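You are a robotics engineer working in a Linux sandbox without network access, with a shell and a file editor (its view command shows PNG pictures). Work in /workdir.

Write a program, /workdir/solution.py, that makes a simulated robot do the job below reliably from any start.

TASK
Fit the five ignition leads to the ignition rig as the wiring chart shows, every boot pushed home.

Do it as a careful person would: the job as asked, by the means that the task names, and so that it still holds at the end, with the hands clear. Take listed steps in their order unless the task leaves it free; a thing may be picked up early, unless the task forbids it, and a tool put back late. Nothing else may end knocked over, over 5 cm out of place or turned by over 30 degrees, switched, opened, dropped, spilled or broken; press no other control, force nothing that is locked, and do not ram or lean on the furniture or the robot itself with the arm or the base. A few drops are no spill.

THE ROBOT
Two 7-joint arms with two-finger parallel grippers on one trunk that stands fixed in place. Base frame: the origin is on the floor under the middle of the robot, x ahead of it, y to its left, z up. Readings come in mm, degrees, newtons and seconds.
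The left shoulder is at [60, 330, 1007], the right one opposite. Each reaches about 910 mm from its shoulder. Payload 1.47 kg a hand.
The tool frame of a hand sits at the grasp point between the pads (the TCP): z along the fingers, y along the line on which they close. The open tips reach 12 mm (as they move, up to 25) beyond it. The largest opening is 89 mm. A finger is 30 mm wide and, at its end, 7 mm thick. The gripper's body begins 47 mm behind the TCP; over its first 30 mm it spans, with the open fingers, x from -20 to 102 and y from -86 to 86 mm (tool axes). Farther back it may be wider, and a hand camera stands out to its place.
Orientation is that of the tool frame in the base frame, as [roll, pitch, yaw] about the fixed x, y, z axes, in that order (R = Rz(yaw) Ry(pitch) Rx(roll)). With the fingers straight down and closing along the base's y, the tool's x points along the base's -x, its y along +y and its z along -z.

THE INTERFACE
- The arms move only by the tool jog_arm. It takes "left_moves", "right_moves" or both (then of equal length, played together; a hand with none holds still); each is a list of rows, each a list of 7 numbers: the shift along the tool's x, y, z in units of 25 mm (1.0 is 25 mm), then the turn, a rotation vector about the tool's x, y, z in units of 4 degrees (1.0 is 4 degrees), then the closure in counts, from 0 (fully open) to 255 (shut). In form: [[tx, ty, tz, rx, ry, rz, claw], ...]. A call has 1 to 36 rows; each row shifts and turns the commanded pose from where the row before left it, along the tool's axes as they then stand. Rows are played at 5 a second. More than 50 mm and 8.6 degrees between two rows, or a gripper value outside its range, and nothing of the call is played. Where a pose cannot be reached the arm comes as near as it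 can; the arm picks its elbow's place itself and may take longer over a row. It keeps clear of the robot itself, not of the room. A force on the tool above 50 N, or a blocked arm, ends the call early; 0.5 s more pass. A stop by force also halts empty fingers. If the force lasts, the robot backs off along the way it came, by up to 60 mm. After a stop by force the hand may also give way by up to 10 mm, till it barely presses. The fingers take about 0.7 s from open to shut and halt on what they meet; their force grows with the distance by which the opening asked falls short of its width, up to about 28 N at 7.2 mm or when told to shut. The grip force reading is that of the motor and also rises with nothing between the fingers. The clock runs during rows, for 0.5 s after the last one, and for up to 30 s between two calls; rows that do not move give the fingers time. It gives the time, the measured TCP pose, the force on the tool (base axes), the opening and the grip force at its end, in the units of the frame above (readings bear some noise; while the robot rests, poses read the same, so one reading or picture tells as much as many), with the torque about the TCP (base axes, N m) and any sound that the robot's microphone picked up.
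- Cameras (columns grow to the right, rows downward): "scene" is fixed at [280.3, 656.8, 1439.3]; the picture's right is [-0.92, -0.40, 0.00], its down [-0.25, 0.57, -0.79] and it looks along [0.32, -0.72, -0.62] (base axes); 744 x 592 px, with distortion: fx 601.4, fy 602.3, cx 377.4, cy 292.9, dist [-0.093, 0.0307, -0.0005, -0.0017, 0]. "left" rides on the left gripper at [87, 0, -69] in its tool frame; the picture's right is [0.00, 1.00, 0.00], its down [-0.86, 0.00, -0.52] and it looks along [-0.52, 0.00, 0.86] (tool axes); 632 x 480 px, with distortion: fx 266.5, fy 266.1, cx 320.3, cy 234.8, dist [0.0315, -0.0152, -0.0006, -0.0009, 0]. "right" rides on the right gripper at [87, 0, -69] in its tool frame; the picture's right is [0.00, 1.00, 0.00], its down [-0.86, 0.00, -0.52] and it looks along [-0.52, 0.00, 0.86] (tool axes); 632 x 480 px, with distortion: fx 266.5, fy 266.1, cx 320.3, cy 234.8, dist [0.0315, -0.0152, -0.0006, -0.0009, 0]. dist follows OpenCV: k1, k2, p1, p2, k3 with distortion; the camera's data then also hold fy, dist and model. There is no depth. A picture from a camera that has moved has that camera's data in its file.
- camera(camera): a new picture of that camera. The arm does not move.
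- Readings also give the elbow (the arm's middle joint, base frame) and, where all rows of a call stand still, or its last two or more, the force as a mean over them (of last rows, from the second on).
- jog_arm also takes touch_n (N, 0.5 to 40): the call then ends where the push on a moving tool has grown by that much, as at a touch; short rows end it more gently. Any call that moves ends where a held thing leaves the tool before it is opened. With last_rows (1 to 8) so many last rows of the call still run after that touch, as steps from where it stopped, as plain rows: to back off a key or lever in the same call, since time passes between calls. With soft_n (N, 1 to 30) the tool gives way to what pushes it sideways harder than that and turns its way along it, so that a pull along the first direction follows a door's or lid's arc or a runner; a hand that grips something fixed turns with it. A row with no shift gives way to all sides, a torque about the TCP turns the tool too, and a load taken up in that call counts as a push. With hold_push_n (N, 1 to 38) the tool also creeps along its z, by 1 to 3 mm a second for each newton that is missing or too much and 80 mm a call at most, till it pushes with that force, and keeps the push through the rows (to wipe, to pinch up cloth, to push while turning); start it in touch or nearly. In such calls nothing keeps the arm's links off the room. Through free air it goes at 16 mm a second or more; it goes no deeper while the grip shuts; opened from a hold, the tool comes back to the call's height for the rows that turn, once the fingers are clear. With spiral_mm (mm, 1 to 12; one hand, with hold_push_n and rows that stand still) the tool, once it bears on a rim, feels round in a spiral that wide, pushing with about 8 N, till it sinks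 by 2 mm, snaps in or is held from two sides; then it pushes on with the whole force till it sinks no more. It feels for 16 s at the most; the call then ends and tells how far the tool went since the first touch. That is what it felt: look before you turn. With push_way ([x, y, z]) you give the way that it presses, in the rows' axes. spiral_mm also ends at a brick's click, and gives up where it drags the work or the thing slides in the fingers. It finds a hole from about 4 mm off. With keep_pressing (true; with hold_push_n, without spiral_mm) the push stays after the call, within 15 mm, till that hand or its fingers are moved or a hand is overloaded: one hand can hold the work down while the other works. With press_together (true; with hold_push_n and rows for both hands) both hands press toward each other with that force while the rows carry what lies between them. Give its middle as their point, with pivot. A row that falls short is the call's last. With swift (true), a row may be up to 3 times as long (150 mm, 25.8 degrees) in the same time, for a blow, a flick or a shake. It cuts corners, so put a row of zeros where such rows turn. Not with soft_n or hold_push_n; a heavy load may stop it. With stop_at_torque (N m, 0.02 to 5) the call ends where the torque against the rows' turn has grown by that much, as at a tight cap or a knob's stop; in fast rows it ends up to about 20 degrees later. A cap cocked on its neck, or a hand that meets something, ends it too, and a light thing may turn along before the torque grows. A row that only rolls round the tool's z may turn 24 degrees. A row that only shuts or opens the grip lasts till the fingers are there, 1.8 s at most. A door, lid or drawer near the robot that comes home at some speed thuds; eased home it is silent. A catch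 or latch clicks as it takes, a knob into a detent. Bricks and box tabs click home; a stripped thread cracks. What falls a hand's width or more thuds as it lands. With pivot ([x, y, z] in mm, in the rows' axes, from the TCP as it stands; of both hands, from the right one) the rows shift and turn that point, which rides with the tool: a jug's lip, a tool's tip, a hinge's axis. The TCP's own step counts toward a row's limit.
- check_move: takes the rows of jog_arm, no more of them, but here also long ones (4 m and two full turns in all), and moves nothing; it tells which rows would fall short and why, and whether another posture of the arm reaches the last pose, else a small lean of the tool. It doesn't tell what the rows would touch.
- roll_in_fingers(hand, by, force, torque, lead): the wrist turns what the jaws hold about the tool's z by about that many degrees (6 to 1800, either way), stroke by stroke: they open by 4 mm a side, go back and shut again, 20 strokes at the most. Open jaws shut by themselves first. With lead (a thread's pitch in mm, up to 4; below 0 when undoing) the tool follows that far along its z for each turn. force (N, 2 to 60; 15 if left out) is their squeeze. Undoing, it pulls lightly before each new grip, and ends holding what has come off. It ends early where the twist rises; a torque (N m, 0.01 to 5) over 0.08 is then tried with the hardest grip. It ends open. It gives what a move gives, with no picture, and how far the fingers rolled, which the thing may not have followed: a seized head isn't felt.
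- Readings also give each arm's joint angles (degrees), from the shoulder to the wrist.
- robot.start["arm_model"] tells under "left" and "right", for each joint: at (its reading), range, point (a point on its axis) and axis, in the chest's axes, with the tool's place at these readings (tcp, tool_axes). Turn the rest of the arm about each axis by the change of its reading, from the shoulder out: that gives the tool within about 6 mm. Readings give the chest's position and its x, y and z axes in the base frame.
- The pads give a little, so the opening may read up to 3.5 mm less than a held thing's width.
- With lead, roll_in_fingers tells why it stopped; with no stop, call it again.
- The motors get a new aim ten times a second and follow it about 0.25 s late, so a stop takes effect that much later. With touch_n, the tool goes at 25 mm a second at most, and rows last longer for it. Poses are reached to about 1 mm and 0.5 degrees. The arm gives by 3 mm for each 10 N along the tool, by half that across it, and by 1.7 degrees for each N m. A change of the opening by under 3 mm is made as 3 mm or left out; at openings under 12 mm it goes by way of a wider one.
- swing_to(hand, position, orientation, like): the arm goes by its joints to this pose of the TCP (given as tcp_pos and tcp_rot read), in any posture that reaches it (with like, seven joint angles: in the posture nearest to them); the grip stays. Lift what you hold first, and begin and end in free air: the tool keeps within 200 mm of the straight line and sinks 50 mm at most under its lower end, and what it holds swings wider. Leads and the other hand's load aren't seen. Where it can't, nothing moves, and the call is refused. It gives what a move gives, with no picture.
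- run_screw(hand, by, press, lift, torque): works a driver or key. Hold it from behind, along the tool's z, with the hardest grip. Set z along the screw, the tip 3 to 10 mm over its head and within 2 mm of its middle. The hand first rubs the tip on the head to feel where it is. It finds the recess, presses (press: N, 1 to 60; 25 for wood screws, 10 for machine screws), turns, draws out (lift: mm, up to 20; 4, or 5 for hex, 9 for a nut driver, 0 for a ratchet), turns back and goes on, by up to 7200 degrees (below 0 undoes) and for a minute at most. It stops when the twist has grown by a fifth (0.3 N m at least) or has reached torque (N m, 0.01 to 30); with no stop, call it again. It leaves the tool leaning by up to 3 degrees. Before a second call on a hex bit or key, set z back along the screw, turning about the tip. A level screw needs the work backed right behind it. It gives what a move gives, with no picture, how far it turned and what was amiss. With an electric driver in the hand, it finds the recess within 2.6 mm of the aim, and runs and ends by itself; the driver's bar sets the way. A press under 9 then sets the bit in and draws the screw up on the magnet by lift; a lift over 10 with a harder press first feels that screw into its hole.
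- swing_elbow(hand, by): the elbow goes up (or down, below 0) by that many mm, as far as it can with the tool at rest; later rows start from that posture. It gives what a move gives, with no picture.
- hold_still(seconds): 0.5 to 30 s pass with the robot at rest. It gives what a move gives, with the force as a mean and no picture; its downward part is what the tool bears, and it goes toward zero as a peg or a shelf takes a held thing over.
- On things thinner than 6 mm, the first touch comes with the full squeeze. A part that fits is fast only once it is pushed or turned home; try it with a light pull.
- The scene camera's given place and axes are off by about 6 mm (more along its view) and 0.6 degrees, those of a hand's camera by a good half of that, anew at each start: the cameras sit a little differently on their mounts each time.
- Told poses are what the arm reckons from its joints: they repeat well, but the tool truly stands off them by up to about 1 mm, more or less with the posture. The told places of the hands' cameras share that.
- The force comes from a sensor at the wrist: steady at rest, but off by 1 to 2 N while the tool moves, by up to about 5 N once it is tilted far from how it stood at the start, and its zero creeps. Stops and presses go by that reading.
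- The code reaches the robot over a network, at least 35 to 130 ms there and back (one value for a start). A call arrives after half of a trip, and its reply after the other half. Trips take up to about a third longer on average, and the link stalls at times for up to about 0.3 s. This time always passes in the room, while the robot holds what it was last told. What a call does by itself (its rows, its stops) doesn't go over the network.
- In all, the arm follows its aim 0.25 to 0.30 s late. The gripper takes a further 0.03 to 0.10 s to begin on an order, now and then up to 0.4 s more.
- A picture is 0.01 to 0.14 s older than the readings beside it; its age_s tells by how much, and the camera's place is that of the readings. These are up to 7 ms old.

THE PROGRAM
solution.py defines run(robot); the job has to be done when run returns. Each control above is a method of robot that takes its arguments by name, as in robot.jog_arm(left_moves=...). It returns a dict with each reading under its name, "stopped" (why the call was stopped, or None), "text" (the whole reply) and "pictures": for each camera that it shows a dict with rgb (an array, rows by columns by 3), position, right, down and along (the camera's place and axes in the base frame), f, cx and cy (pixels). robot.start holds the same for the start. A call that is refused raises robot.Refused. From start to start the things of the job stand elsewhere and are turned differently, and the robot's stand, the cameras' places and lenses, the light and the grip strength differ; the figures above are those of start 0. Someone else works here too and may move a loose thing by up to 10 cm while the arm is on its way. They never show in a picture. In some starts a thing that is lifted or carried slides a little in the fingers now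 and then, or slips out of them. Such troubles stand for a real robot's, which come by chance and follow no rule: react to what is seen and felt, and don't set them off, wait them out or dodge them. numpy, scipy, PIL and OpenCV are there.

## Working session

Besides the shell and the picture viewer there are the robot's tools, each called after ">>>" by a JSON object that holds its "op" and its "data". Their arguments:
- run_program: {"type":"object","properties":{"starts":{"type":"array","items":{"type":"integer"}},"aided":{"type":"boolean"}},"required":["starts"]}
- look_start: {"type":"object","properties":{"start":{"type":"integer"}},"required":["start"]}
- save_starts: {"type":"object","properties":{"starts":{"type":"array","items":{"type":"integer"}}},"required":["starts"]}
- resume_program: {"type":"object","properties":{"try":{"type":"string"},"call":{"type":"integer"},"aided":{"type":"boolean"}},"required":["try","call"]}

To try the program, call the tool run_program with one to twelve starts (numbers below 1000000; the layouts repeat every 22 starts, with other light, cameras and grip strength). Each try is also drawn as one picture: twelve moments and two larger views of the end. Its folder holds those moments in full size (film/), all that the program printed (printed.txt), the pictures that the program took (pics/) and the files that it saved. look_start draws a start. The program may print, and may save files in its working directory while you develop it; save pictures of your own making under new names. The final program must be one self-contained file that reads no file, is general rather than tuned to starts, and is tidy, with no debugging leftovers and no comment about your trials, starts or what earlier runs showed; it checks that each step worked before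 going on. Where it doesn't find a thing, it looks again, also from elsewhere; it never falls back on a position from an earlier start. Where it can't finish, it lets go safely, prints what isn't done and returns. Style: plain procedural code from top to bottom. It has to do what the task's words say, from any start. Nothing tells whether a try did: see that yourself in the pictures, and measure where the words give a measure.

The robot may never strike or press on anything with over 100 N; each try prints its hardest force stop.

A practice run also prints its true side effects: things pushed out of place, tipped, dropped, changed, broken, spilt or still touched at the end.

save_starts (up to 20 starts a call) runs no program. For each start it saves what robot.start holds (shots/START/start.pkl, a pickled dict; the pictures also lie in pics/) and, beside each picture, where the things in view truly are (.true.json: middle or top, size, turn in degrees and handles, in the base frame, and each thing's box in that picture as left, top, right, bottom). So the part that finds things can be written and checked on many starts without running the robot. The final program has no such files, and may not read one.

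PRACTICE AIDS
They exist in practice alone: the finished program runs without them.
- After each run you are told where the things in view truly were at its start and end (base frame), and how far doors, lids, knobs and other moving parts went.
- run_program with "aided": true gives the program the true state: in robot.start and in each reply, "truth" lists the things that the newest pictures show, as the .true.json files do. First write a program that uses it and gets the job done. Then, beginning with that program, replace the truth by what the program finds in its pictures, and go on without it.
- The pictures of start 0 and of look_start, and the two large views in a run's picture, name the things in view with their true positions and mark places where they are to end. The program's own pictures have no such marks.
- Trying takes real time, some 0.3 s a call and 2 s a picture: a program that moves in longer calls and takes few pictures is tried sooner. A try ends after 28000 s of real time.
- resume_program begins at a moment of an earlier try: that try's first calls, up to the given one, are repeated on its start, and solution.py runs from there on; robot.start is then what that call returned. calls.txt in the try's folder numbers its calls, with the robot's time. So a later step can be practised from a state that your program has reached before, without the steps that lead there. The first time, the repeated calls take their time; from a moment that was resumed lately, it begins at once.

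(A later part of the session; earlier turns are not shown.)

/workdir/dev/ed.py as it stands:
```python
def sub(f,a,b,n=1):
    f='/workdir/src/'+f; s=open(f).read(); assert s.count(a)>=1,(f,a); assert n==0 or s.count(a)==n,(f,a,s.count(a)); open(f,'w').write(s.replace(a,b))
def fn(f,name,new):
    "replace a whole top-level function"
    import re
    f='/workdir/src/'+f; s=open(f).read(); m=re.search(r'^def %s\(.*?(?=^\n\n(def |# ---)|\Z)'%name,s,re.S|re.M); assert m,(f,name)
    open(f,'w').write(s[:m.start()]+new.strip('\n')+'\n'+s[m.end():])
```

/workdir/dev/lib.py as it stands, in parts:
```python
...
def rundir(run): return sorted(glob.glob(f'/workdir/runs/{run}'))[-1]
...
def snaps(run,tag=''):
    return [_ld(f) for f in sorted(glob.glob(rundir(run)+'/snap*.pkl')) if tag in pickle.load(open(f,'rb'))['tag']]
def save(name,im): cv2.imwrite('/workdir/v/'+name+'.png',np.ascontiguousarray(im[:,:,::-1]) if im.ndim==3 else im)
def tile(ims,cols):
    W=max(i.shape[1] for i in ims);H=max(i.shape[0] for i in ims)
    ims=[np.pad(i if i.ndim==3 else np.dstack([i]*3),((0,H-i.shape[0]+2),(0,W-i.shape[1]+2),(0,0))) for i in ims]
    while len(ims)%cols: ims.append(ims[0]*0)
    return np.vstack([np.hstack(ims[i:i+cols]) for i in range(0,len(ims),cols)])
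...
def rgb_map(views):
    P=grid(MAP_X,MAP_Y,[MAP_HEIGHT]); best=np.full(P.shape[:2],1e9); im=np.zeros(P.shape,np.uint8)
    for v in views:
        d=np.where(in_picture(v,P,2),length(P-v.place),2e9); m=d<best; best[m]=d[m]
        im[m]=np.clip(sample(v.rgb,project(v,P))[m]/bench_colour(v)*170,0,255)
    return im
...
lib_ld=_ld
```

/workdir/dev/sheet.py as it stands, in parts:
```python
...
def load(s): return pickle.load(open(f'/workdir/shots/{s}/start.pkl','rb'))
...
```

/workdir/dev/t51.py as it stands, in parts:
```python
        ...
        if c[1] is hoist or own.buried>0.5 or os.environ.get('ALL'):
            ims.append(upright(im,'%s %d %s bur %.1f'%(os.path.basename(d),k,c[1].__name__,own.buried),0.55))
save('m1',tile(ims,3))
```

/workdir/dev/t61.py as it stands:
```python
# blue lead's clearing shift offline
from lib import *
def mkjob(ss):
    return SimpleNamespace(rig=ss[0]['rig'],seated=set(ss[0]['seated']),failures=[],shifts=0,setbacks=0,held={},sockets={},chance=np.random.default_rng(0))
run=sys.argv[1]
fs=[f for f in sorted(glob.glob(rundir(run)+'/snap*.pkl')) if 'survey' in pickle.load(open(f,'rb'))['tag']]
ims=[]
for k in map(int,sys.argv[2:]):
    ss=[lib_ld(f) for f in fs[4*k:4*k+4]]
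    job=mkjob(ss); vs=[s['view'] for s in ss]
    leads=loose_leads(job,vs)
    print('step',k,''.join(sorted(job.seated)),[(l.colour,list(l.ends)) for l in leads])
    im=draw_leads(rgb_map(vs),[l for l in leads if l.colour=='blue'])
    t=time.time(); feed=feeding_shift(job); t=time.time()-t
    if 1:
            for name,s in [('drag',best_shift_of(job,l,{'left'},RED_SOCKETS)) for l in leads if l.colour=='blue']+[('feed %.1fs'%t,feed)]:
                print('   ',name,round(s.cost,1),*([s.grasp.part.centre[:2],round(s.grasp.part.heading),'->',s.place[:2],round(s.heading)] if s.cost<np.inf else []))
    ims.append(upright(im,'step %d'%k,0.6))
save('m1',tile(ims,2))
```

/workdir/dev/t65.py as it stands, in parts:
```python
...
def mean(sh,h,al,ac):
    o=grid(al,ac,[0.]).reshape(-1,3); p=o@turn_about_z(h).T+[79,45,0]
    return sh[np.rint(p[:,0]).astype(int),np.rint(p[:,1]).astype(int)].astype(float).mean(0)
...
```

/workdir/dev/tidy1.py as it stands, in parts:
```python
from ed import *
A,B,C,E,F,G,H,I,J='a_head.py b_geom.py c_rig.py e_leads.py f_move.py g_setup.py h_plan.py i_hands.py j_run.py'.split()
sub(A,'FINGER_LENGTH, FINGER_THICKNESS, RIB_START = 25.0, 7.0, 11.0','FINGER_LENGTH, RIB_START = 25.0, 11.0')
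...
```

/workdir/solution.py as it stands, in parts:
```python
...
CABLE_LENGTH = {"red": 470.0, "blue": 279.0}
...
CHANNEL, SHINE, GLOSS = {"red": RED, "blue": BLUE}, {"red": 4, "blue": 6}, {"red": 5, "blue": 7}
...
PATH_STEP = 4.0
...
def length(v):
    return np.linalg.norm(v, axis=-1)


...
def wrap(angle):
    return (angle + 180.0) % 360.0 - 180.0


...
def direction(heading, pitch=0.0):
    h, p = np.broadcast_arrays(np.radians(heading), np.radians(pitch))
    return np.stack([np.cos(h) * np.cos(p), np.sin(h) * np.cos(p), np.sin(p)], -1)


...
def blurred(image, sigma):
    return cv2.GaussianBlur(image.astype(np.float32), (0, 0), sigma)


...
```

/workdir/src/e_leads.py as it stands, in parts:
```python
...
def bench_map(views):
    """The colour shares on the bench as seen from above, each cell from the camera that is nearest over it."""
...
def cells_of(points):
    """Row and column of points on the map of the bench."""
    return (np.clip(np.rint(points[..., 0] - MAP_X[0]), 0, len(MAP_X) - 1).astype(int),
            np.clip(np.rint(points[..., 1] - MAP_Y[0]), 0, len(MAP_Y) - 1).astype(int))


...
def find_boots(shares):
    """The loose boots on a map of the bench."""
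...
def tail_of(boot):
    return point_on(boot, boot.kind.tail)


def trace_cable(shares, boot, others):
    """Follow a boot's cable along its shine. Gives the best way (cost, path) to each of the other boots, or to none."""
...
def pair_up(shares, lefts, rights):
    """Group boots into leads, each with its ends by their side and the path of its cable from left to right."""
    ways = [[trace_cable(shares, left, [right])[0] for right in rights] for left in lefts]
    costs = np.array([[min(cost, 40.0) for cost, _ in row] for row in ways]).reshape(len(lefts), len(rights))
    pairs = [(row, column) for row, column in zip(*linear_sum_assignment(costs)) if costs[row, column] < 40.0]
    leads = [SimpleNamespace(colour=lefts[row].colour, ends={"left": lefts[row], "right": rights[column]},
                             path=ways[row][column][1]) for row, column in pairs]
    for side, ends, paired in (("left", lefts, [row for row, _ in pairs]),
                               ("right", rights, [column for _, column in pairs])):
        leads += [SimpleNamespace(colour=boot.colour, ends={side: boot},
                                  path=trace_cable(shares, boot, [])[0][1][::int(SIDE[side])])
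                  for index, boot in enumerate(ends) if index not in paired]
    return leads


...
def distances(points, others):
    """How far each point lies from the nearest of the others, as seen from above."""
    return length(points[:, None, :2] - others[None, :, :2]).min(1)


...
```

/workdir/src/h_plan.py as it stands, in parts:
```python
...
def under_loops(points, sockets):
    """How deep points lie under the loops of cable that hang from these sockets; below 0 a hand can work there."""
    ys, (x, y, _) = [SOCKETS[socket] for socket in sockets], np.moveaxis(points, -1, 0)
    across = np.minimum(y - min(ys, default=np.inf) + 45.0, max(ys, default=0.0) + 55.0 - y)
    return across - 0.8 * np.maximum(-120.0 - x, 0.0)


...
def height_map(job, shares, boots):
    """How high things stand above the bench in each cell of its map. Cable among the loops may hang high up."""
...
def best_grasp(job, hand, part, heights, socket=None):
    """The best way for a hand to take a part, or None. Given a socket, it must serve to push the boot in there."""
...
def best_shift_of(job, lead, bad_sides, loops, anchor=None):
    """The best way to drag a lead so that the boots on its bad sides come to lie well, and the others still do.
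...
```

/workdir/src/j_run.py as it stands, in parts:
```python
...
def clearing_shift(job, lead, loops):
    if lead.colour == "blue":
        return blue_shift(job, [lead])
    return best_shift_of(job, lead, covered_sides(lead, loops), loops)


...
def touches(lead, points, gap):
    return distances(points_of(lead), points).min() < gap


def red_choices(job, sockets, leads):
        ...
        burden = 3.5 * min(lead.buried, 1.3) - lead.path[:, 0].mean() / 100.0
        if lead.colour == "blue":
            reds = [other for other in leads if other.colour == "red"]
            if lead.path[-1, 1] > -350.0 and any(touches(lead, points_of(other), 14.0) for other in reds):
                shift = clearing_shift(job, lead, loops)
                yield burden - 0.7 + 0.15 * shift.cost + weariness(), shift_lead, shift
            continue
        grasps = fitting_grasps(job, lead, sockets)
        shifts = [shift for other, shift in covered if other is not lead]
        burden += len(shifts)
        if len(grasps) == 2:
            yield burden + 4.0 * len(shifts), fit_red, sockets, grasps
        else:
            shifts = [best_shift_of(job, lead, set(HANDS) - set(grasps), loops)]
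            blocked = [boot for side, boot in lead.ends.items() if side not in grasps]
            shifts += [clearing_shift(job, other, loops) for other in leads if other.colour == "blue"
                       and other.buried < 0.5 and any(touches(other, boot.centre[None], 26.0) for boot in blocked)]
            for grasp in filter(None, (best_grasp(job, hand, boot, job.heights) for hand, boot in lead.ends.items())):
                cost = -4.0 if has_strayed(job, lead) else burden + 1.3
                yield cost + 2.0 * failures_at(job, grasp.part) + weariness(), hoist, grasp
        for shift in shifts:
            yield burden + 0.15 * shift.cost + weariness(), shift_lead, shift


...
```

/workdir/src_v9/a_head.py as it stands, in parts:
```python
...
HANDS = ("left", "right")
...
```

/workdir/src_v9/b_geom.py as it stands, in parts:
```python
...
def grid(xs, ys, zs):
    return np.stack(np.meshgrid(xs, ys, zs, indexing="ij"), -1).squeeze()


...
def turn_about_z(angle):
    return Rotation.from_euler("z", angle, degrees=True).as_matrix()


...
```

```bash
cd /workdir/dev; cat > t68.py <<'E'
from lib import *
D=pickle.load(open('t60.pkl','rb'))
for run,ks in (('041_start158',(4,6,7,10)),('041_start167',(3,4))):
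    fs=[f for f in sorted(glob.glob(rundir(run)+'/snap*.pkl')) if 'survey' in pickle.load(open(f,'rb'))['tag']]
    for k in ks:
        vs=[lib_ld(f)['view'] for f in fs[4*k:4*k+4]]; shares=bench_map(vs); im=rgb_map(vs)
        for b in find_boots(shares):
            P=b.centre+grid(np.arange(-110.,30),np.arange(-45.,46),[0.])@turn_about_z(b.heading).T
            D.append(dict(run=run,k=k,c=b.centre,seated=['C'],sh=shares[cells_of(P)][...,2:4],im=im[cells_of(P)]))
C=np.array([(d['sh'][110-22:110+11,45-5:45+6].astype(float).sum(-1)>0.5).mean() for d in D])
print(np.histogram(C,[0,.01,.05,.1,.15,.2,.3,.5,1])[0])
seen=set(); ims=[]
for i in np.argsort(C):
    d=D[i]; key=(d['run'],tuple((d['c'][:2]/12).round()))
    if key in seen or C[i]<0.05 or under_loops(d['c'],d['seated'])>0: continue
    seen.add(key)
    im=cv2.resize(np.ascontiguousarray(d['im'][::-1,::-1][:90,10:80]),None,fx=2,fy=2)
    cv2.putText(im,d['run'][:3]+'_'+d['run'][9:]+' k%d'%d['k'],(2,12),0,0.4,(0,0,0),1)
    cv2.putText(im,'%.2f'%C[i],(2,170),0,0.55,(0,0,0),2); ims.append(im)
print(len(ims)); save('m1',tile(ims[:72],12))
E
python t68.py
```

```text
[1799   46    9   14    4   46    8    1]
9
```

View /workdir/v/m1.png

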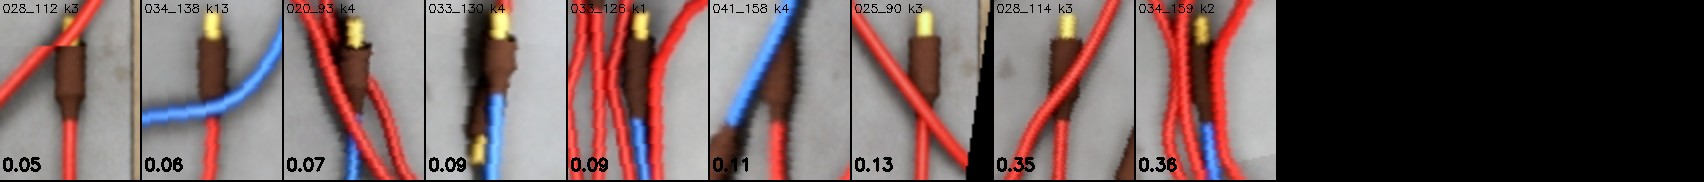

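```bash
cd /workdir/dev; cat > t69.py <<'E'
from lib import *
ims=[]
for run,ks in (('041_start158',(4,6,7,10)),('041_start167',(3,4))):
    fs=[f for f in sorted(glob.glob(rundir(run)+'/snap*.pkl')) if 'survey' in pickle.load(open(f,'rb'))['tag']]
    for k in ks:
        ss=[lib_ld(f) for f in fs[4*k:4*k+4]]; vs=[s['view'] for s in ss]; shares=bench_map(vs); im=rgb_map(vs)
        job=SimpleNamespace(rig=ss[0]['rig'],seated=set(ss[0]['seated']),failures=[]); boots=find_boots(shares); H=height_map(job,shares,boots)
        for b in boots:
            if -260<b.centre[1]<-150 and b.centre[0]>-190:
                P=b.centre+grid(np.arange(-60.,30),np.arange(-35.,36),[0.])@turn_about_z(b.heading).T
                g=best_grasp(job,'right',b,H,'A')
                a=np.vstack([im[cells_of(P)][::-1,::-1],(shares[cells_of(P)][::-1,::-1][...,[2,0,3]]*255).astype(np.uint8)])
                a=cv2.resize(a,None,fx=2,fy=2); cv2.putText(a,'%s %d %s'%(run[-3:],k,'%.0f d%.1f r%.0f'%(g.along,g.depth,g.roll) if g else '-'),(2,12),0,0.38,(0,0,0),1); ims.append(a)
save('m1',tile(ims,10))
E
python t69.py
```

```text
(no output)
```

View /workdir/v/m1.png

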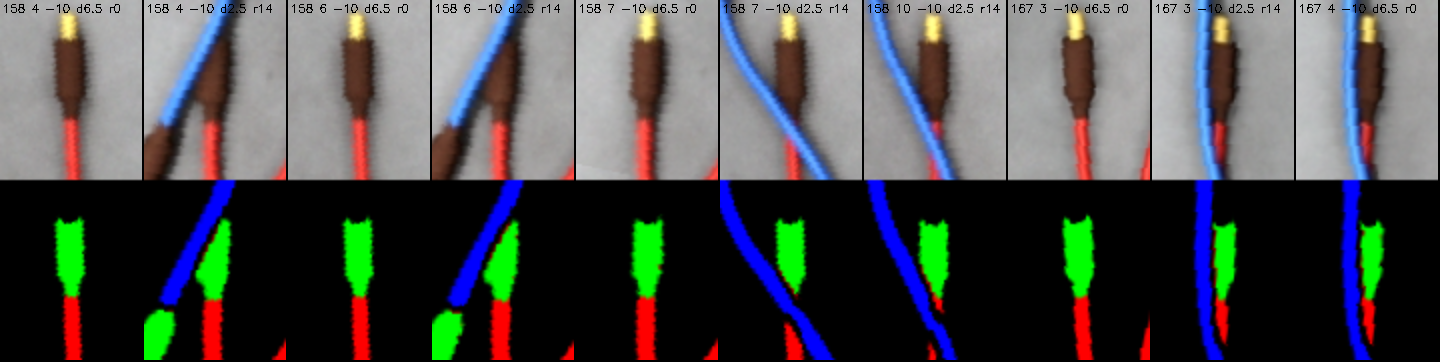

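```bash
cd /workdir/dev; cat > p_tmp.py <<'E'
from ed import *
sub('j_run.py','''        shifts = [shift for other, shift in covered if other is not lead]
        burden += len(shifts)
        if len(grasps) == 2:
            yield burden + 4.0 * len(shifts), fit_red, sockets, grasps
        else:
            shifts = [best_shift_of(job, lead, set(HANDS) - set(grasps), loops)]
            blocked = [boot for side, boot in lead.ends.items() if side not in grasps]
            shifts += [clearing_shift(job, other, loops) for other in leads if other.colour == "blue"
                       and other.buried < 0.5 and any(touches(other, boot.centre[None], 26.0) for boot in blocked)]
''','''        blocked = [boot for side, boot in lead.ends.items() if side not in grasps or lead.buried > 0.5]
        freeing = [clearing_shift(job, other, loops) for other in leads if other.colour == "blue"
                   and other.buried < 0.5 and any(touches(other, boot.centre[None], 26.0) for boot in blocked)]
        shifts = [shift for other, shift in covered if other is not lead]
        burden += len(shifts)
        if len(grasps) == 2:
            yield burden + 4.0 * len(shifts + freeing), fit_red, sockets, grasps
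        else:
            shifts = [best_shift_of(job, lead, set(HANDS) - set(grasps), loops)]
''')
sub('j_run.py','''        for shift in shifts:
            yield burden''','''        for shift in shifts + freeing:
            yield burden''')
E
python p_tmp.py; python t42.py 041_start167 3 4;  python t42.py 041_start158 4 7 9 10; sed -n 83,108p ../src/e_leads.py
```

```text
step 3 ['4', 'C'] [('red', ['left', 'right'], False), ('red', ['left', 'right'], False), ('red', ['left', 'right'], False), ('blue', ['left', 'right'], False)]
   CHOICE 2.3 fit_red [-244.  254.]
   CHOICE 8.5 fit_red [-60. 292.]
   CHOICE 4.8 shift_lead 1.9 [-130. -124.] [ -90. -130.]
   CHOICE 2.0 fit_red [-194.  352.]
step 4 ['3', '4', 'B', 'C'] [('red', ['left', 'right'], False), ('red', ['left', 'right'], False), ('blue', ['left', 'right'], False)]
   CHOICE 7.4 fit_red [-244.  252.]
   CHOICE 3.6 shift_lead 1.6 [-60. 290.] [-200.  280.]
   CHOICE 8.5 fit_red [-60. 290.]
   CHOICE 4.8 shift_lead 1.6 [-130. -122.] [-170. -130.]
step 4 ['4', 'C'] [('red', ['left', 'right'], False), ('red', ['left', 'right'], False), ('red', ['left', 'right'], False), ('blue', ['left', 'right'], False)]
   CHOICE 2.4 fit_red [-250.  448.]
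   CHOICE 4.2 fit_red [-78. 274.]
   CHOICE 1.2 fit_red [-138.  350.]
step 7 ['3', '4', 'B', 'C'] [('red', ['left', 'right'], False), ('red', ['left', 'right'], False), ('blue', ['left', 'right'], False)]
   CHOICE 9.8 fit_red [-78. 272.]
   CHOICE 5.9 shift_lead 0.8 [-198. -130.] [-200.  -90.]
   CHOICE 6.2 fit_red [-138.  350.]
   CHOICE 2.4 shift_lead 1.0 [-78. 272.] [-210.  270.]
step 9 ['3', '4', 'B', 'C'] [('red', ['left', 'right'], False), ('red', ['left', 'right'], False), ('blue', ['left', 'right'], False)]
   CHOICE 1.3 fit_red [-140.  378.]
   CHOICE 10.0 fit_red [-204.  278.]
   CHOICE 6.2 shift_lead 0.9 [-188. -116.] [-190.  -70.]
step 10 ['2', '3', '4', 'B', 'C', 'D'] [('red', ['left', 'right'], False), ('blue', ['left', 'right'], False)]
   CHOICE 9.1 fit_red [-210.  288.]
   CHOICE 5.3 shift_lead 1.1 [-186. -116.] [-100. -130.]
def trace_cable(shares, boot, others):
    """Follow a boot's cable along its shine. Gives the best way (cost, path) to each of the other boots, or to none."""
    wanted, own = CABLE_LENGTH[boot.colour], shares[..., CHANNEL[boot.colour]]
    covered = np.clip(blurred(shares[..., :4].sum(-1), 1.3) - own, 0.0, 1.0)
    toll = 0.8 - 0.4 * own - 0.4 * shares[..., SHINE[boot.colour]] - 0.55 * covered
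    bends = np.array([0.0, -3.5, 3.5, -8.0, 8.0, -14.0, 14.0])
    paths = tail_of(boot) + np.arange(-2.0, 3.0)[:, None, None] * direction(boot.heading + 90.0)
    headings, costs, ways = np.full(5, boot.heading + 180.0), np.zeros(5), [(np.inf, None)] * len(others)
    tails = np.array([tail_of(other) for other in others])
    for count in range(1, int(wanted / PATH_STEP) + (10 if others else 1)):
        headings = (headings[:, None] + bends).ravel()
        ends = np.repeat(paths[:, -1], len(bends), 0) + PATH_STEP * direction(headings)
        costs = (costs[:, None] + (bends / 25.0) ** 2).ravel() + toll[cells_of(ends)]
        lacking = distances(ends, tails) + count * PATH_STEP - wanted if others else 0.0
        order = np.argsort(costs + (np.maximum(lacking, 0.0) / 10.0) ** 2)
        states = np.c_[ends[:, :2] / 2.0, headings / 10.0].round() @ [1e6, 1e3, 1.0]
        best = order[np.sort(np.unique(states[order], return_index=True)[1])[:1000]]
        paths = np.concatenate([paths[best // len(bends)], ends[best, None]], 1)
        headings, costs = headings[best], costs[best]
        for index, other in enumerate(others):
            totals = (costs + ((count * PATH_STEP - wanted) / 8.0) ** 2
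                      + (length(paths[:, -1] - tails[index]) / 5.0) ** 2 + (wrap(headings - other.heading) / 25.0) ** 2)
            if totals.min() < ways[index][0]:
                ways[index] = totals.min(), paths[totals.argmin()]
    return ways or [(costs[0], paths[0])]
```

```bash
cd /workdir/dev; cat > p_tmp.py <<'E'
from ed import *
fn('e_leads.py','trace_cable','''def trace_cable(shares, boot, other=None):
    """Follow a boot's cable along its shine, to the other boot if one is given. Gives the best way's cost and path."""
    wanted, own = CABLE_LENGTH[boot.colour], shares[..., CHANNEL[boot.colour]]
    covered = np.clip(blurred(shares[..., :4].sum(-1), 1.3) - own, 0.0, 1.0)
    toll = 0.8 - 0.4 * own - 0.4 * shares[..., SHINE[boot.colour]] - 0.55 * covered
    bends = np.array([0.0, -3.5, 3.5, -8.0, 8.0, -14.0, 14.0])
    paths = tail_of(boot) + np.arange(-2.0, 3.0)[:, None, None] * direction(boot.heading + 90.0)
    headings, costs, ways = np.full(5, boot.heading + 180.0), np.zeros(5), []
    for count in range(1, int(wanted / PATH_STEP) + (10 if other else 1)):
        headings = (headings[:, None] + bends).ravel()
        ends = np.repeat(paths[:, -1], len(bends), 0) + PATH_STEP * direction(headings)
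        costs = (costs[:, None] + (bends / 25.0) ** 2).ravel() + toll[cells_of(ends)]
        lacking = distances(ends, tail_of(other)[None]) + count * PATH_STEP - wanted if other else 0.0
        order = np.argsort(costs + (np.maximum(lacking, 0.0) / 10.0) ** 2)
        states = np.c_[ends[:, :2] / 2.0, headings / 10.0].round() @ [1e6, 1e3, 1.0]
        best = order[np.sort(np.unique(states[order], return_index=True)[1])[:1000]]
        paths = np.concatenate([paths[best // len(bends)], ends[best, None]], 1)
        headings, costs = headings[best], costs[best]
        if other:
            totals = costs + ((count * PATH_STEP - wanted) / 8.0) ** 2
            totals += (length(paths[:, -1] - tail_of(other)) / 5.0) ** 2 + (wrap(headings - other.heading) / 25.0) ** 2
            ways.append((totals.min(), paths[totals.argmin()].copy()))
    return min(ways, key=lambda way: way[0], default=(costs[0], paths[0]))
''')
sub('e_leads.py','trace_cable(shares, left, [right])[0]','trace_cable(shares, left, right)')
sub('e_leads.py','trace_cable(shares, boot, [])[0][1]','trace_cable(shares, boot)[1]')
E
python p_tmp.py; python t42.py 041_start158 9 10; python t61.py 035_start150 5; cd ..; ./build.sh final; awk 'length>120' solution.py; ./build.sh dev
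```

```text
step 9 ['3', '4', 'B', 'C'] [('red', ['left', 'right'], False), ('red', ['left', 'right'], False), ('blue', ['left', 'right'], False)]
   CHOICE 1.3 fit_red [-140.  378.]
   CHOICE 10.0 fit_red [-204.  278.]
   CHOICE 6.2 shift_lead 0.9 [-188. -116.] [-190.  -70.]
step 10 ['2', '3', '4', 'B', 'C', 'D'] [('red', ['left', 'right'], False), ('blue', ['left', 'right'], False)]
   CHOICE 9.1 fit_red [-210.  288.]
   CHOICE 5.3 shift_lead 1.1 [-186. -116.] [-100. -130.]
step 5 1234ABCD [('blue', ['right'])]
    drag 5.5 [-50. -80.] -84 -> [-200. -450.] -102
    feed 0.1s 15.8 [-72. 106.] -85 -> [-77.27  84.68] -105
1564 solution.py
1668 solution.py
```

>>> {"op": "run_program", "data": {"starts": [162,163,166,168,169,170,171,173,174,175,186,203]}}

```text
start 162: the program ran to its end; ended at 752 s after 453 calls; force stops 0; side effects: none; picture: runs/042_start162/film.png
truly, at the start (base frame, mm): plug lead middle [462.0, 93.0, 745.0]; long boot middle [468.0, 365.0, 748.0], turned -4.0 degrees; short boot middle [433.0, -166.0, 748.0], turned -15.0 degrees; plug lead middle [462.0, 3.0, 749.0]; long boot middle [449.0, 276.0, 754.0], turned -167.0 degrees; short boot middle [463.0, -260.0, 747.0], turned 2.0 degrees; plug lead middle [515.0, 0.0, 744.0]; long boot middle [515.0, 273.0, 748.0], turned -1.0 degrees; short boot middle [510.0, -264.0, 747.0], turned -1.0 degrees; plug lead middle [561.0, 102.0, 744.0]; long boot middle [556.0, 375.0, 748.0], turned 0.0 degrees; short boot middle [560.0, -162.0, 747.0], turned 0.0 degrees; coil lead middle [608.0, -43.0, 744.0]; short boot middle [582.0, 124.0, 747.0], turned 8.0 degrees; short boot middle [631.0, -210.0, 747.0], turned 8.0 degrees
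truly, at the end (base frame, mm): plug lead middle [536.0, 56.0, 784.0]; long boot middle [657.0, 210.0, 798.0], turned -89.0 degrees; short boot middle [660.0, -56.0, 798.0], turned -89.0 degrees; plug lead middle [539.0, -7.0, 783.0]; long boot middle [656.0, 149.0, 798.0], turned 90.0 degrees; short boot middle [660.0, -175.0, 798.0], turned 89.0 degrees; plug lead middle [519.0, 0.0, 771.0]; long boot middle [657.0, 90.0, 798.0], turned -88.0 degrees; short boot middle [659.0, -85.0, 798.0], turned 92.0 degrees; plug lead middle [521.0, -58.0, 769.0]; long boot middle [656.0, 30.0, 798.0], turned -88.0 degrees; short boot middle [660.0, -146.0, 798.0], turned 94.0 degrees; coil lead middle [571.0, -186.0, 793.0]; short boot middle [660.0, -115.0, 798.0], turned -89.0 degrees; short boot middle [660.0, -255.0, 798.0], turned 91.0 degrees; box of valve collets middle [580.0, -620.0, 756.0], turned -90.0 degrees
All five leads are fitted.

start 163: the program ran to its end; ended at 729 s after 434 calls; force stops 0; side effects: none; picture: runs/042_start163/film.png
truly, at the start (base frame, mm): plug lead middle [374.0, 72.0, 744.0]; long boot middle [382.0, 345.0, 748.0], turned -2.0 degrees; short boot middle [361.0, -192.0, 747.0], turned -2.0 degrees; plug lead middle [416.0, 49.0, 744.0]; long boot middle [424.0, 323.0, 748.0], turned -2.0 degrees; short boot middle [402.0, -214.0, 747.0], turned -2.0 degrees; plug lead middle [468.0, 140.0, 744.0]; long boot middle [481.0, 413.0, 748.0], turned -3.0 degrees; short boot middle [450.0, -123.0, 747.0], turned -3.0 degrees; plug lead middle [538.0, -64.0, 748.0]; long boot middle [505.0, 208.0, 748.0], turned 8.0 degrees; short boot middle [546.0, -327.0, 749.0], turned -179.0 degrees; coil lead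 middle [549.0, -5.0, 745.0]; short boot middle [577.0, 160.0, 747.0], turned -8.0 degrees; short boot middle [494.0, -164.0, 748.0], turned 156.0 degrees
truly, at the end (base frame, mm): plug lead middle [490.0, 37.0, 784.0]; long boot middle [607.0, 200.0, 798.0], turned -89.0 degrees; short boot middle [610.0, -125.0, 798.0], turned 91.0 degrees; plug lead middle [477.0, 123.0, 781.0]; long boot middle [606.0, 260.0, 798.0], turned -88.0 degrees; short boot middle [610.0, -5.0, 798.0], turned 93.0 degrees; plug lead middle [469.0, 49.0, 772.0]; long boot middle [606.0, 140.0, 798.0], turned -89.0 degrees; short boot middle [610.0, -35.0, 798.0], turned 90.0 degrees; plug lead middle [470.0, -7.0, 770.0]; long boot middle [606.0, 80.0, 798.0], turned -93.0 degrees; short boot middle [610.0, -96.0, 798.0], turned -88.0 degrees; coil lead middle [520.0, -134.0, 796.0]; short boot middle [610.0, -65.0, 798.0], turned 91.0 degrees; short boot middle [610.0, -205.0, 798.0], turned 89.0 degrees; box of valve collets middle [530.0, -570.0, 756.0], turned -90.0 degrees
All five leads are fitted.

start 166: the program ran to its end; ended at 762 s after 463 calls; force stops 0; side effects: none; picture: runs/042_start166/film.png
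truly, at the start (base frame, mm): plug lead middle [448.0, 185.0, 746.0]; long boot middle [435.0, 459.0, 748.0], turned 0.0 degrees; short boot middle [493.0, -73.0, 754.0], turned 19.0 degrees; plug lead middle [449.0, 97.0, 744.0]; long boot middle [470.0, 370.0, 748.0], turned -4.0 degrees; short boot middle [425.0, -166.0, 747.0], turned -3.0 degrees; plug lead middle [501.0, 51.0, 744.0]; long boot middle [522.0, 324.0, 748.0], turned -5.0 degrees; short boot middle [476.0, -212.0, 747.0], turned -5.0 degrees; plug lead middle [625.0, 52.0, 744.0]; long boot middle [603.0, 325.0, 748.0], turned 4.0 degrees; short boot middle [641.0, -211.0, 747.0], turned 4.0 degrees; coil lead middle [581.0, -36.0, 744.0]; short boot middle [593.0, 132.0, 747.0], turned -5.0 degrees; short boot middle [565.0, -203.0, 747.0], turned -5.0 degrees
truly, at the end (base frame, mm): plug lead middle [520.0, 150.0, 769.0]; long boot middle [656.0, 240.0, 798.0], turned -88.0 degrees; short boot middle [660.0, 65.0, 798.0], turned 94.0 degrees; plug lead middle [527.0, 224.0, 780.0]; long boot middle [656.0, 360.0, 798.0], turned -88.0 degrees; short boot middle [660.0, 95.0, 797.0], turned 96.0 degrees; plug lead middle [539.0, 137.0, 781.0]; long boot middle [656.0, 300.0, 798.0], turned -88.0 degrees; short boot middle [660.0, -25.0, 798.0], turned 91.0 degrees; plug lead middle [527.0, 79.0, 768.0]; long boot middle [656.0, 180.0, 798.0], turned -88.0 degrees; short boot middle [660.0, 4.0, 798.0], turned 95.0 degrees; coil lead middle [570.0, -35.0, 795.0]; short boot middle [660.0, 35.0, 798.0], turned -90.0 degrees; short boot middle [660.0, -105.0, 798.0], turned -90.0 degrees; box of valve collets middle [580.0, -470.0, 756.0], turned -90.0 degrees
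All five leads are fitted.

start 168: the program ran to its end; ended at 911 s after 524 calls; force stops 0; side effects: none; picture: runs/042_start168/film.png
truly, at the start (base frame, mm): plug lead middle [421.0, 110.0, 744.0]; long boot middle [412.0, 384.0, 748.0], turned 1.0 degrees; short boot middle [424.0, -154.0, 747.0], turned 1.0 degrees; plug lead middle [564.0, 47.0, 748.0]; long boot middle [587.0, 321.0, 748.0], turned -5.0 degrees; short boot middle [527.0, -214.0, 748.0], turned 171.0 degrees; plug lead middle [556.0, 236.0, 745.0]; long boot middle [484.0, 499.0, 748.0], turned 9.0 degrees; short boot middle [644.0, -12.0, 748.0], turned 13.0 degrees; plug lead middle [530.0, 157.0, 746.0]; long boot middle [562.0, 429.0, 749.0], turned -12.0 degrees; short boot middle [508.0, -105.0, 747.0], turned -1.0 degrees; coil lead middle [619.0, 62.0, 744.0]; short boot middle [620.0, 231.0, 747.0], turned 0.0 degrees; short boot middle [610.0, -106.0, 747.0], turned -3.0 degrees
truly, at the end (base frame, mm): plug lead middle [531.0, 117.0, 773.0]; long boot middle [656.0, 180.0, 798.0], turned -91.0 degrees; short boot middle [660.0, 4.0, 798.0], turned 94.0 degrees; plug lead middle [525.0, 224.0, 786.0]; long boot middle [656.0, 360.0, 798.0], turned 92.0 degrees; short boot middle [660.0, 95.0, 797.0], turned -81.0 degrees; plug lead middle [539.0, 134.0, 773.0]; long boot middle [656.0, 299.0, 798.0], turned 90.0 degrees; short boot middle [660.0, -25.0, 798.0], turned 88.0 degrees; plug lead middle [532.0, 147.0, 767.0]; long boot middle [657.0, 240.0, 798.0], turned -90.0 degrees; short boot middle [659.0, 65.0, 798.0], turned 91.0 degrees; coil lead middle [571.0, -36.0, 791.0]; short boot middle [660.0, 35.0, 798.0], turned -89.0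 degrees; short boot middle [660.0, -105.0, 798.0], turned 92.0 degrees; box of valve collets middle [580.0, -470.0, 756.0], turned -90.0 degrees
Trying again, as a finger came down on something.
All five leads are fitted.

start 169: the program ran to its end; ended at 663 s after 427 calls; force stops 0; side effects: none; picture: runs/042_start169/film.png
truly, at the start (base frame, mm): plug lead middle [389.0, 36.0, 746.0]; long boot middle [362.0, 308.0, 748.0], turned 3.0 degrees; short boot middle [441.0, -222.0, 753.0], turned 21.0 degrees; plug lead middle [405.0, -32.0, 744.0]; long boot middle [426.0, 241.0, 748.0], turned -5.0 degrees; short boot middle [367.0, -293.0, 747.0], turned -11.0 degrees; plug lead middle [485.0, -54.0, 748.0]; long boot middle [541.0, 214.0, 749.0], turned -17.0 degrees; short boot middle [427.0, -311.0, 747.0], turned 166.0 degrees; plug lead middle [493.0, 15.0, 745.0]; long boot middle [500.0, 289.0, 749.0], turned -2.0 degrees; short boot middle [498.0, -246.0, 748.0], turned 8.0 degrees; coil lead middle [551.0, -94.0, 744.0]; short boot middle [558.0, 74.0, 747.0], turned -3.0 degrees; short boot middle [540.0, -262.0, 747.0], turned -3.0 degrees
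truly, at the end (base frame, mm): plug lead middle [470.0, -7.0, 768.0]; long boot middle [606.0, 80.0, 798.0], turned -89.0 degrees; short boot middle [610.0, -96.0, 798.0], turned 95.0 degrees; plug lead middle [478.0, 126.0, 779.0]; long boot middle [607.0, 260.0, 798.0], turned -89.0 degrees; short boot middle [610.0, -5.0, 798.0], turned 94.0 degrees; plug lead middle [480.0, 58.0, 774.0]; long boot middle [607.0, 140.0, 798.0], turned -91.0 degrees; short boot middle [610.0, -35.0, 798.0], turned -91.0 degrees; plug lead middle [487.0, 39.0, 779.0]; long boot middle [606.0, 199.0, 798.0], turned -88.0 degrees; short boot middle [610.0, -125.0, 798.0], turned 90.0 degrees; coil lead middle [521.0, -136.0, 792.0]; short boot middle [610.0, -65.0, 798.0], turned -89.0 degrees; short boot middle [610.0, -205.0, 798.0], turned 93.0 degrees; box of valve collets middle [530.0, -570.0, 756.0], turned -90.0 degrees
All five leads are fitted.

start 170: the program ran to its end; ended at 39 s after 25 calls; force stops 0; side effects: none; picture: runs/042_start170/film.png
truly, at the start (base frame, mm): plug lead middle [459.0, 143.0, 744.0]; long boot middle [475.0, 417.0, 748.0], turned -4.0 degrees; short boot middle [440.0, -120.0, 747.0], turned -4.0 degrees; plug lead middle [521.0, -97.0, 746.0]; long boot middle [483.0, 174.0, 748.0], turned 3.0 degrees; short boot middle [574.0, -355.0, 747.0], turned 13.0 degrees; plug lead middle [514.0, -1.0, 748.0]; long boot middle [494.0, 270.0, 748.0], turned 11.0 degrees; short boot middle [495.0, -264.0, 748.0], turned 175.0 degrees; plug lead middle [624.0, -63.0, 744.0]; long boot middle [618.0, 211.0, 748.0], turned 1.0 degrees; short boot middle [624.0, -327.0, 747.0], turned 1.0 degrees; coil lead middle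 [587.0, -65.0, 744.0]; short boot middle [579.0, 103.0, 747.0], turned 2.0 degrees; short boot middle [592.0, -234.0, 747.0], turned 2.0 degrees
truly, at the end (base frame, mm): plug lead middle [459.0, 143.0, 744.0]; long boot middle [475.0, 417.0, 748.0], turned -4.0 degrees; short boot middle [440.0, -120.0, 747.0], turned -4.0 degrees; plug lead middle [521.0, -97.0, 746.0]; long boot middle [483.0, 174.0, 748.0], turned 3.0 degrees; short boot middle [574.0, -355.0, 747.0], turned 13.0 degrees; plug lead middle [514.0, -1.0, 748.0]; long boot middle [494.0, 270.0, 748.0], turned 11.0 degrees; short boot middle [495.0, -264.0, 748.0], turned 175.0 degrees; plug lead middle [624.0, -63.0, 744.0]; long boot middle [618.0, 211.0, 748.0], turned 1.0 degrees; short boot middle [624.0, -327.0, 747.0], turned 1.0 degrees; coil lead middle [587.0, -65.0, 744.0]; short boot middle [579.0, 103.0, 747.0], turned 2.0 degrees; short boot middle [592.0, -234.0, 747.0], turned 2.0 degrees; box of valve collets middle [580.0, -570.0, 756.0], turned -90.0 degrees
Giving up: the ignition rig was not found.
Not done: no boot is surely home in 1, 2, 3, 4, A, B, middle, C, D, coil.

start 171: the program ran to its end; ended at 1302 s after 702 calls; force stops 0; side effects: none; picture: runs/042_start171/film.png
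truly, at the start (base frame, mm): plug lead middle [438.0, 24.0, 744.0]; long boot middle [428.0, 298.0, 748.0], turned 1.0 degrees; short boot middle [441.0, -240.0, 747.0], turned 1.0 degrees; plug lead middle [541.0, -61.0, 744.0]; long boot middle [578.0, 210.0, 755.0], turned -6.0 degrees; short boot middle [526.0, -324.0, 747.0], turned -1.0 degrees; plug lead middle [638.0, 89.0, 771.0]; long boot middle [636.0, 356.0, 748.0], turned 174.0 degrees; short boot middle [714.0, -153.0, 814.0], turned 25.0 degrees; plug lead middle [579.0, 86.0, 744.0]; long boot middle [571.0, 359.0, 748.0], turned -2.0 degrees; short boot middle [565.0, -177.0, 747.0], turned -9.0 degrees; coil lead middle [603.0, -137.0, 744.0]; short boot middle [597.0, 31.0, 748.0], turned 3.0 degrees; short boot middle [612.0, -306.0, 747.0], turned 4.0 degrees
truly, at the end (base frame, mm): plug lead middle [528.0, 138.0, 781.0]; long boot middle [657.0, 260.0, 798.0], turned 90.0 degrees; short boot middle [660.0, -5.0, 798.0], turned 90.0 degrees; plug lead middle [520.0, -10.0, 768.0]; long boot middle [657.0, 80.0, 798.0], turned -89.0 degrees; short boot middle [659.0, -96.0, 797.0], turned 94.0 degrees; plug lead middle [520.0, 55.0, 770.0]; long boot middle [656.0, 140.0, 798.0], turned -88.0 degrees; short boot middle [660.0, -35.0, 798.0], turned 92.0 degrees; plug lead middle [539.0, 37.0, 781.0]; long boot middle [656.0, 200.0, 798.0], turned -88.0 degrees; short boot middle [660.0, -125.0, 798.0], turned 90.0 degrees; coil lead middle [571.0, -136.0, 791.0]; short boot middle [660.0, -65.0, 798.0], turned -89.0 degrees; short boot middle [660.0, -205.0, 798.0], turned 92.0 degrees; box of valve collets middle [580.0, -570.0, 756.0], turned -90.0 degrees
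Trying again, as a finger came down on something.
Trying again, as the loose end for socket A cannot be taken.
Trying again, as the loose end for socket A cannot be taken.
All five leads are fitted.

start 173: the program ran to its end; ended at 739 s after 429 calls; force stops 0; side effects: none; picture: runs/042_start173/film.png
truly, at the start (base frame, mm): plug lead middle [476.0, 59.0, 744.0]; long boot middle [467.0, 332.0, 748.0], turned 1.0 degrees; short boot middle [480.0, -205.0, 747.0], turned 1.0 degrees; plug lead middle [561.0, -112.0, 746.0]; long boot middle [507.0, 157.0, 748.0], turned 8.0 degrees; short boot middle [598.0, -372.0, 747.0], turned 6.0 degrees; plug lead middle [543.0, 56.0, 744.0]; long boot middle [549.0, 329.0, 748.0], turned 0.0 degrees; short boot middle [501.0, -203.0, 747.0], turned -13.0 degrees; plug lead middle [604.0, -60.0, 748.0]; long boot middle [629.0, 212.0, 748.0], turned 179.0 degrees; short boot middle [533.0, -311.0, 748.0], turned -25.0 degrees; coil lead middle [640.0, -136.0, 744.0]; short boot middle [651.0, 32.0, 747.0], turned -4.0 degrees; short boot middle [626.0, -304.0, 747.0], turned -4.0 degrees
truly, at the end (base frame, mm): plug lead middle [578.0, 74.0, 779.0]; long boot middle [707.0, 210.0, 798.0], turned -87.0 degrees; short boot middle [710.0, -55.0, 798.0], turned 93.0 degrees; plug lead middle [569.0, -1.0, 771.0]; long boot middle [706.0, 90.0, 798.0], turned -88.0 degrees; short boot middle [710.0, -85.0, 798.0], turned 91.0 degrees; plug lead middle [589.0, -14.0, 782.0]; long boot middle [706.0, 150.0, 798.0], turned -88.0 degrees; short boot middle [710.0, -175.0, 798.0], turned 91.0 degrees; plug lead middle [571.0, -60.0, 770.0]; long boot middle [707.0, 30.0, 798.0],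 turned 88.0 degrees; short boot middle [710.0, -146.0, 798.0], turned 92.0 degrees; coil lead middle [621.0, -186.0, 793.0]; short boot middle [710.0, -115.0, 798.0], turned -88.0 degrees; short boot middle [710.0, -255.0, 798.0], turned 88.0 degrees; box of valve collets middle [630.0, -620.0, 756.0], turned -90.0 degrees
All five leads are fitted.

start 174: the program ran to its end; ended at 876 s after 492 calls; force stops 0; side effects: none; picture: runs/042_start174/film.png
truly, at the start (base frame, mm): plug lead middle [381.0, -2.0, 744.0]; long boot middle [366.0, 272.0, 748.0], turned 2.0 degrees; short boot middle [389.0, -266.0, 747.0], turned 2.0 degrees; plug lead middle [444.0, -90.0, 744.0]; long boot middle [419.0, 183.0, 748.0], turned 5.0 degrees; short boot middle [479.0, -352.0, 747.0], turned 11.0 degrees; plug lead middle [493.0, 2.0, 747.0]; long boot middle [466.0, 274.0, 748.0], turned 0.0 degrees; short boot middle [562.0, -250.0, 748.0], turned 9.0 degrees; plug lead middle [565.0, 67.0, 744.0]; long boot middle [597.0, 339.0, 748.0], turned -8.0 degrees; short boot middle [513.0, -190.0, 748.0], turned -15.0 degrees; coil lead middle [531.0, -152.0, 747.0]; short boot middle [504.0, 13.0, 747.0], turned 12.0 degrees; short boot middle [534.0, -320.0, 747.0], turned -180.0 degrees
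truly, at the end (base frame, mm): plug lead middle [470.0, 17.0, 773.0]; long boot middle [607.0, 90.0, 798.0], turned -90.0 degrees; short boot middle [610.0, -85.0, 798.0], turned 92.0 degrees; plug lead middle [480.0, -19.0, 773.0]; long boot middle [606.0, 30.0, 798.0], turned -90.0 degrees; short boot middle [610.0, -145.0, 798.0], turned 93.0 degrees; plug lead middle [490.0, 53.0, 774.0]; long boot middle [607.0, 210.0, 798.0], turned 89.0 degrees; short boot middle [610.0, -55.0, 798.0], turned 90.0 degrees; plug lead middle [494.0, -7.0, 770.0]; long boot middle [606.0, 150.0, 798.0], turned -88.0 degrees; short boot middle [610.0, -175.0, 798.0], turned 90.0 degrees; coil lead middle [521.0, -186.0, 790.0]; short boot middle [610.0, -115.0, 798.0], turned -89.0 degrees; short boot middle [610.0, -255.0, 798.0], turned 93.0 degrees; box of valve collets middle [530.0, -620.0, 756.0], turned -90.0 degrees
Trying again, as the lead does not lie free.
Trying again, as the lead does not lie free.
All five leads are fitted.

start 175: the program ran to its end; ended at 797 s after 484 calls; force stops 0; side effects: none; picture: runs/042_start175/film.png
truly, at the start (base frame, mm): plug lead middle [480.0, -14.0, 744.0]; long boot middle [532.0, 255.0, 748.0], turned -12.0 degrees; short boot middle [425.0, -272.0, 747.0], turned -12.0 degrees; plug lead middle [402.0, 174.0, 744.0]; long boot middle [388.0, 447.0, 748.0], turned 2.0 degrees; short boot middle [409.0, -90.0, 747.0], turned 2.0 degrees; plug lead middle [565.0, -7.0, 744.0]; long boot middle [587.0, 266.0, 748.0], turned -6.0 degrees; short boot middle [540.0, -269.0, 747.0], turned -5.0 degrees; plug lead middle [546.0, 136.0, 745.0]; long boot middle [581.0, 408.0, 748.0], turned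 -8.0 degrees; short boot middle [517.0, -126.0, 748.0], turned -13.0 degrees; coil lead middle [537.0, -30.0, 746.0]; short boot middle [606.0, 123.0, 748.0], turned -35.0 degrees; short boot middle [465.0, -182.0, 747.0], turned -25.0 degrees
truly, at the end (base frame, mm): plug lead middle [489.0, 87.0, 781.0]; long boot middle [606.0, 250.0, 798.0], turned -88.0 degrees; short boot middle [610.0, -75.0, 798.0], turned 91.0 degrees; plug lead middle [477.0, 175.0, 780.0]; long boot middle [607.0, 310.0, 798.0], turned -88.0 degrees; short boot middle [609.0, 45.0, 798.0], turned 93.0 degrees; plug lead middle [469.0, 100.0, 772.0]; long boot middle [607.0, 190.0, 798.0], turned -89.0 degrees; short boot middle [609.0, 15.0, 798.0], turned 90.0 degrees; plug lead middle [471.0, 42.0, 768.0]; long boot middle [607.0, 130.0, 798.0], turned -89.0 degrees; short boot middle [610.0, -46.0, 798.0], turned 99.0 degrees; coil lead middle [521.0, -86.0, 792.0]; short boot middle [610.0, -15.0, 798.0], turned -88.0 degrees; short boot middle [609.0, -155.0, 798.0], turned 89.0 degrees; box of valve collets middle [530.0, -520.0, 756.0], turned -90.0 degrees
All five leads are fitted.

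start 186: the program ran to its end; ended at 686 s after 417 calls; force stops 0; side effects: none; picture: runs/042_start186/film.png
truly, at the start (base frame, mm): plug lead middle [421.0, 149.0, 744.0]; long boot middle [417.0, 423.0, 748.0], turned 0.0 degrees; short boot middle [418.0, -115.0, 747.0], turned 0.0 degrees; plug lead middle [503.0, 2.0, 744.0]; long boot middle [477.0, 275.0, 748.0], turned 5.0 degrees; short boot middle [540.0, -260.0, 747.0], turned 10.0 degrees; plug lead middle [558.0, 66.0, 746.0]; long boot middle [603.0, 329.0, 748.0], turned 0.0 degrees; short boot middle [420.0, -149.0, 748.0], turned -55.0 degrees; plug lead middle [583.0, -14.0, 746.0]; long boot middle [538.0, 256.0, 748.0], turned 7.0 degrees; short boot middle [626.0, -274.0, 747.0], turned 10.0 degrees; coil lead middle [617.0, 18.0, 748.0]; short boot middle [640.0, 185.0, 747.0], turned 178.0 degrees; short boot middle [574.0, -144.0, 748.0], turned -20.0 degrees
truly, at the end (base frame, mm): plug lead middle [520.0, 40.0, 770.0]; long boot middle [656.0, 130.0, 798.0], turned -89.0 degrees; short boot middle [660.0, -46.0, 798.0], turned 94.0 degrees; plug lead middle [528.0, 176.0, 777.0]; long boot middle [657.0, 310.0, 797.0], turned -87.0 degrees; short boot middle [659.0, 45.0, 798.0], turned 93.0 degrees; plug lead middle [544.0, 87.0, 768.0]; long boot middle [657.0, 250.0, 798.0], turned -87.0 degrees; short boot middle [660.0, -75.0, 798.0], turned 92.0 degrees; plug lead middle [519.0, 99.0, 773.0]; long boot middle [656.0, 190.0, 798.0], turned -89.0 degrees; short boot middle [660.0, 15.0, 798.0], turned 90.0 degrees; coil lead middle [571.0, -84.0, 795.0]; short boot middle [660.0, -15.0, 798.0], turned 92.0 degrees; short boot middle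 [660.0, -155.0, 797.0], turned -85.0 degrees; box of valve collets middle [580.0, -520.0, 756.0], turned -90.0 degrees
All five leads are fitted.

start 203: the program ran to its end; ended at 878 s after 477 calls; force stops 0; side effects: none; picture: runs/042_start203/film.png
truly, at the start (base frame, mm): plug lead middle [333.0, 61.0, 744.0]; long boot middle [331.0, 335.0, 748.0], turned 0.0 degrees; short boot middle [328.0, -202.0, 747.0], turned 0.0 degrees; plug lead middle [474.0, 204.0, 745.0]; long boot middle [411.0, 471.0, 748.0], turned 13.0 degrees; short boot middle [523.0, -55.0, 754.0], turned 10.0 degrees; plug lead middle [522.0, 5.0, 744.0]; long boot middle [486.0, 277.0, 748.0], turned 8.0 degrees; short boot middle [554.0, -256.0, 747.0], turned 9.0 degrees; plug lead middle [436.0, 101.0, 744.0]; long boot middle [454.0, 374.0, 749.0], turned -10.0 degrees; short boot middle [420.0, -162.0, 747.0], turned -3.0 degrees; coil lead middle [507.0, -70.0, 747.0]; short boot middle [554.0, 92.0, 748.0], turned 169.0 degrees; short boot middle [483.0, -236.0, 747.0], turned -5.0 degrees
truly, at the end (base frame, mm): plug lead middle [427.0, 175.0, 779.0]; long boot middle [556.0, 310.0, 798.0], turned -87.0 degrees; short boot middle [560.0, 45.0, 798.0], turned 93.0 degrees; plug lead middle [440.0, 87.0, 780.0]; long boot middle [556.0, 250.0, 798.0], turned -88.0 degrees; short boot middle [560.0, -75.0, 798.0], turned 91.0 degrees; plug lead middle [420.0, 41.0, 768.0]; long boot middle [556.0, 130.0, 798.0], turned -89.0 degrees; short boot middle [560.0, -46.0, 798.0], turned 95.0 degrees; plug lead middle [420.0, 100.0, 771.0]; long boot middle [557.0, 190.0, 798.0], turned -88.0 degrees; short boot middle [560.0, 15.0, 798.0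], turned 90.0 degrees; coil lead middle [471.0, -86.0, 791.0]; short boot middle [559.0, -15.0, 798.0], turned -89.0 degrees; short boot middle [560.0, -155.0, 798.0], turned 94.0 degrees; box of valve collets middle [480.0, -520.0, 756.0], turned -90.0 degrees
All five leads are fitted.
```

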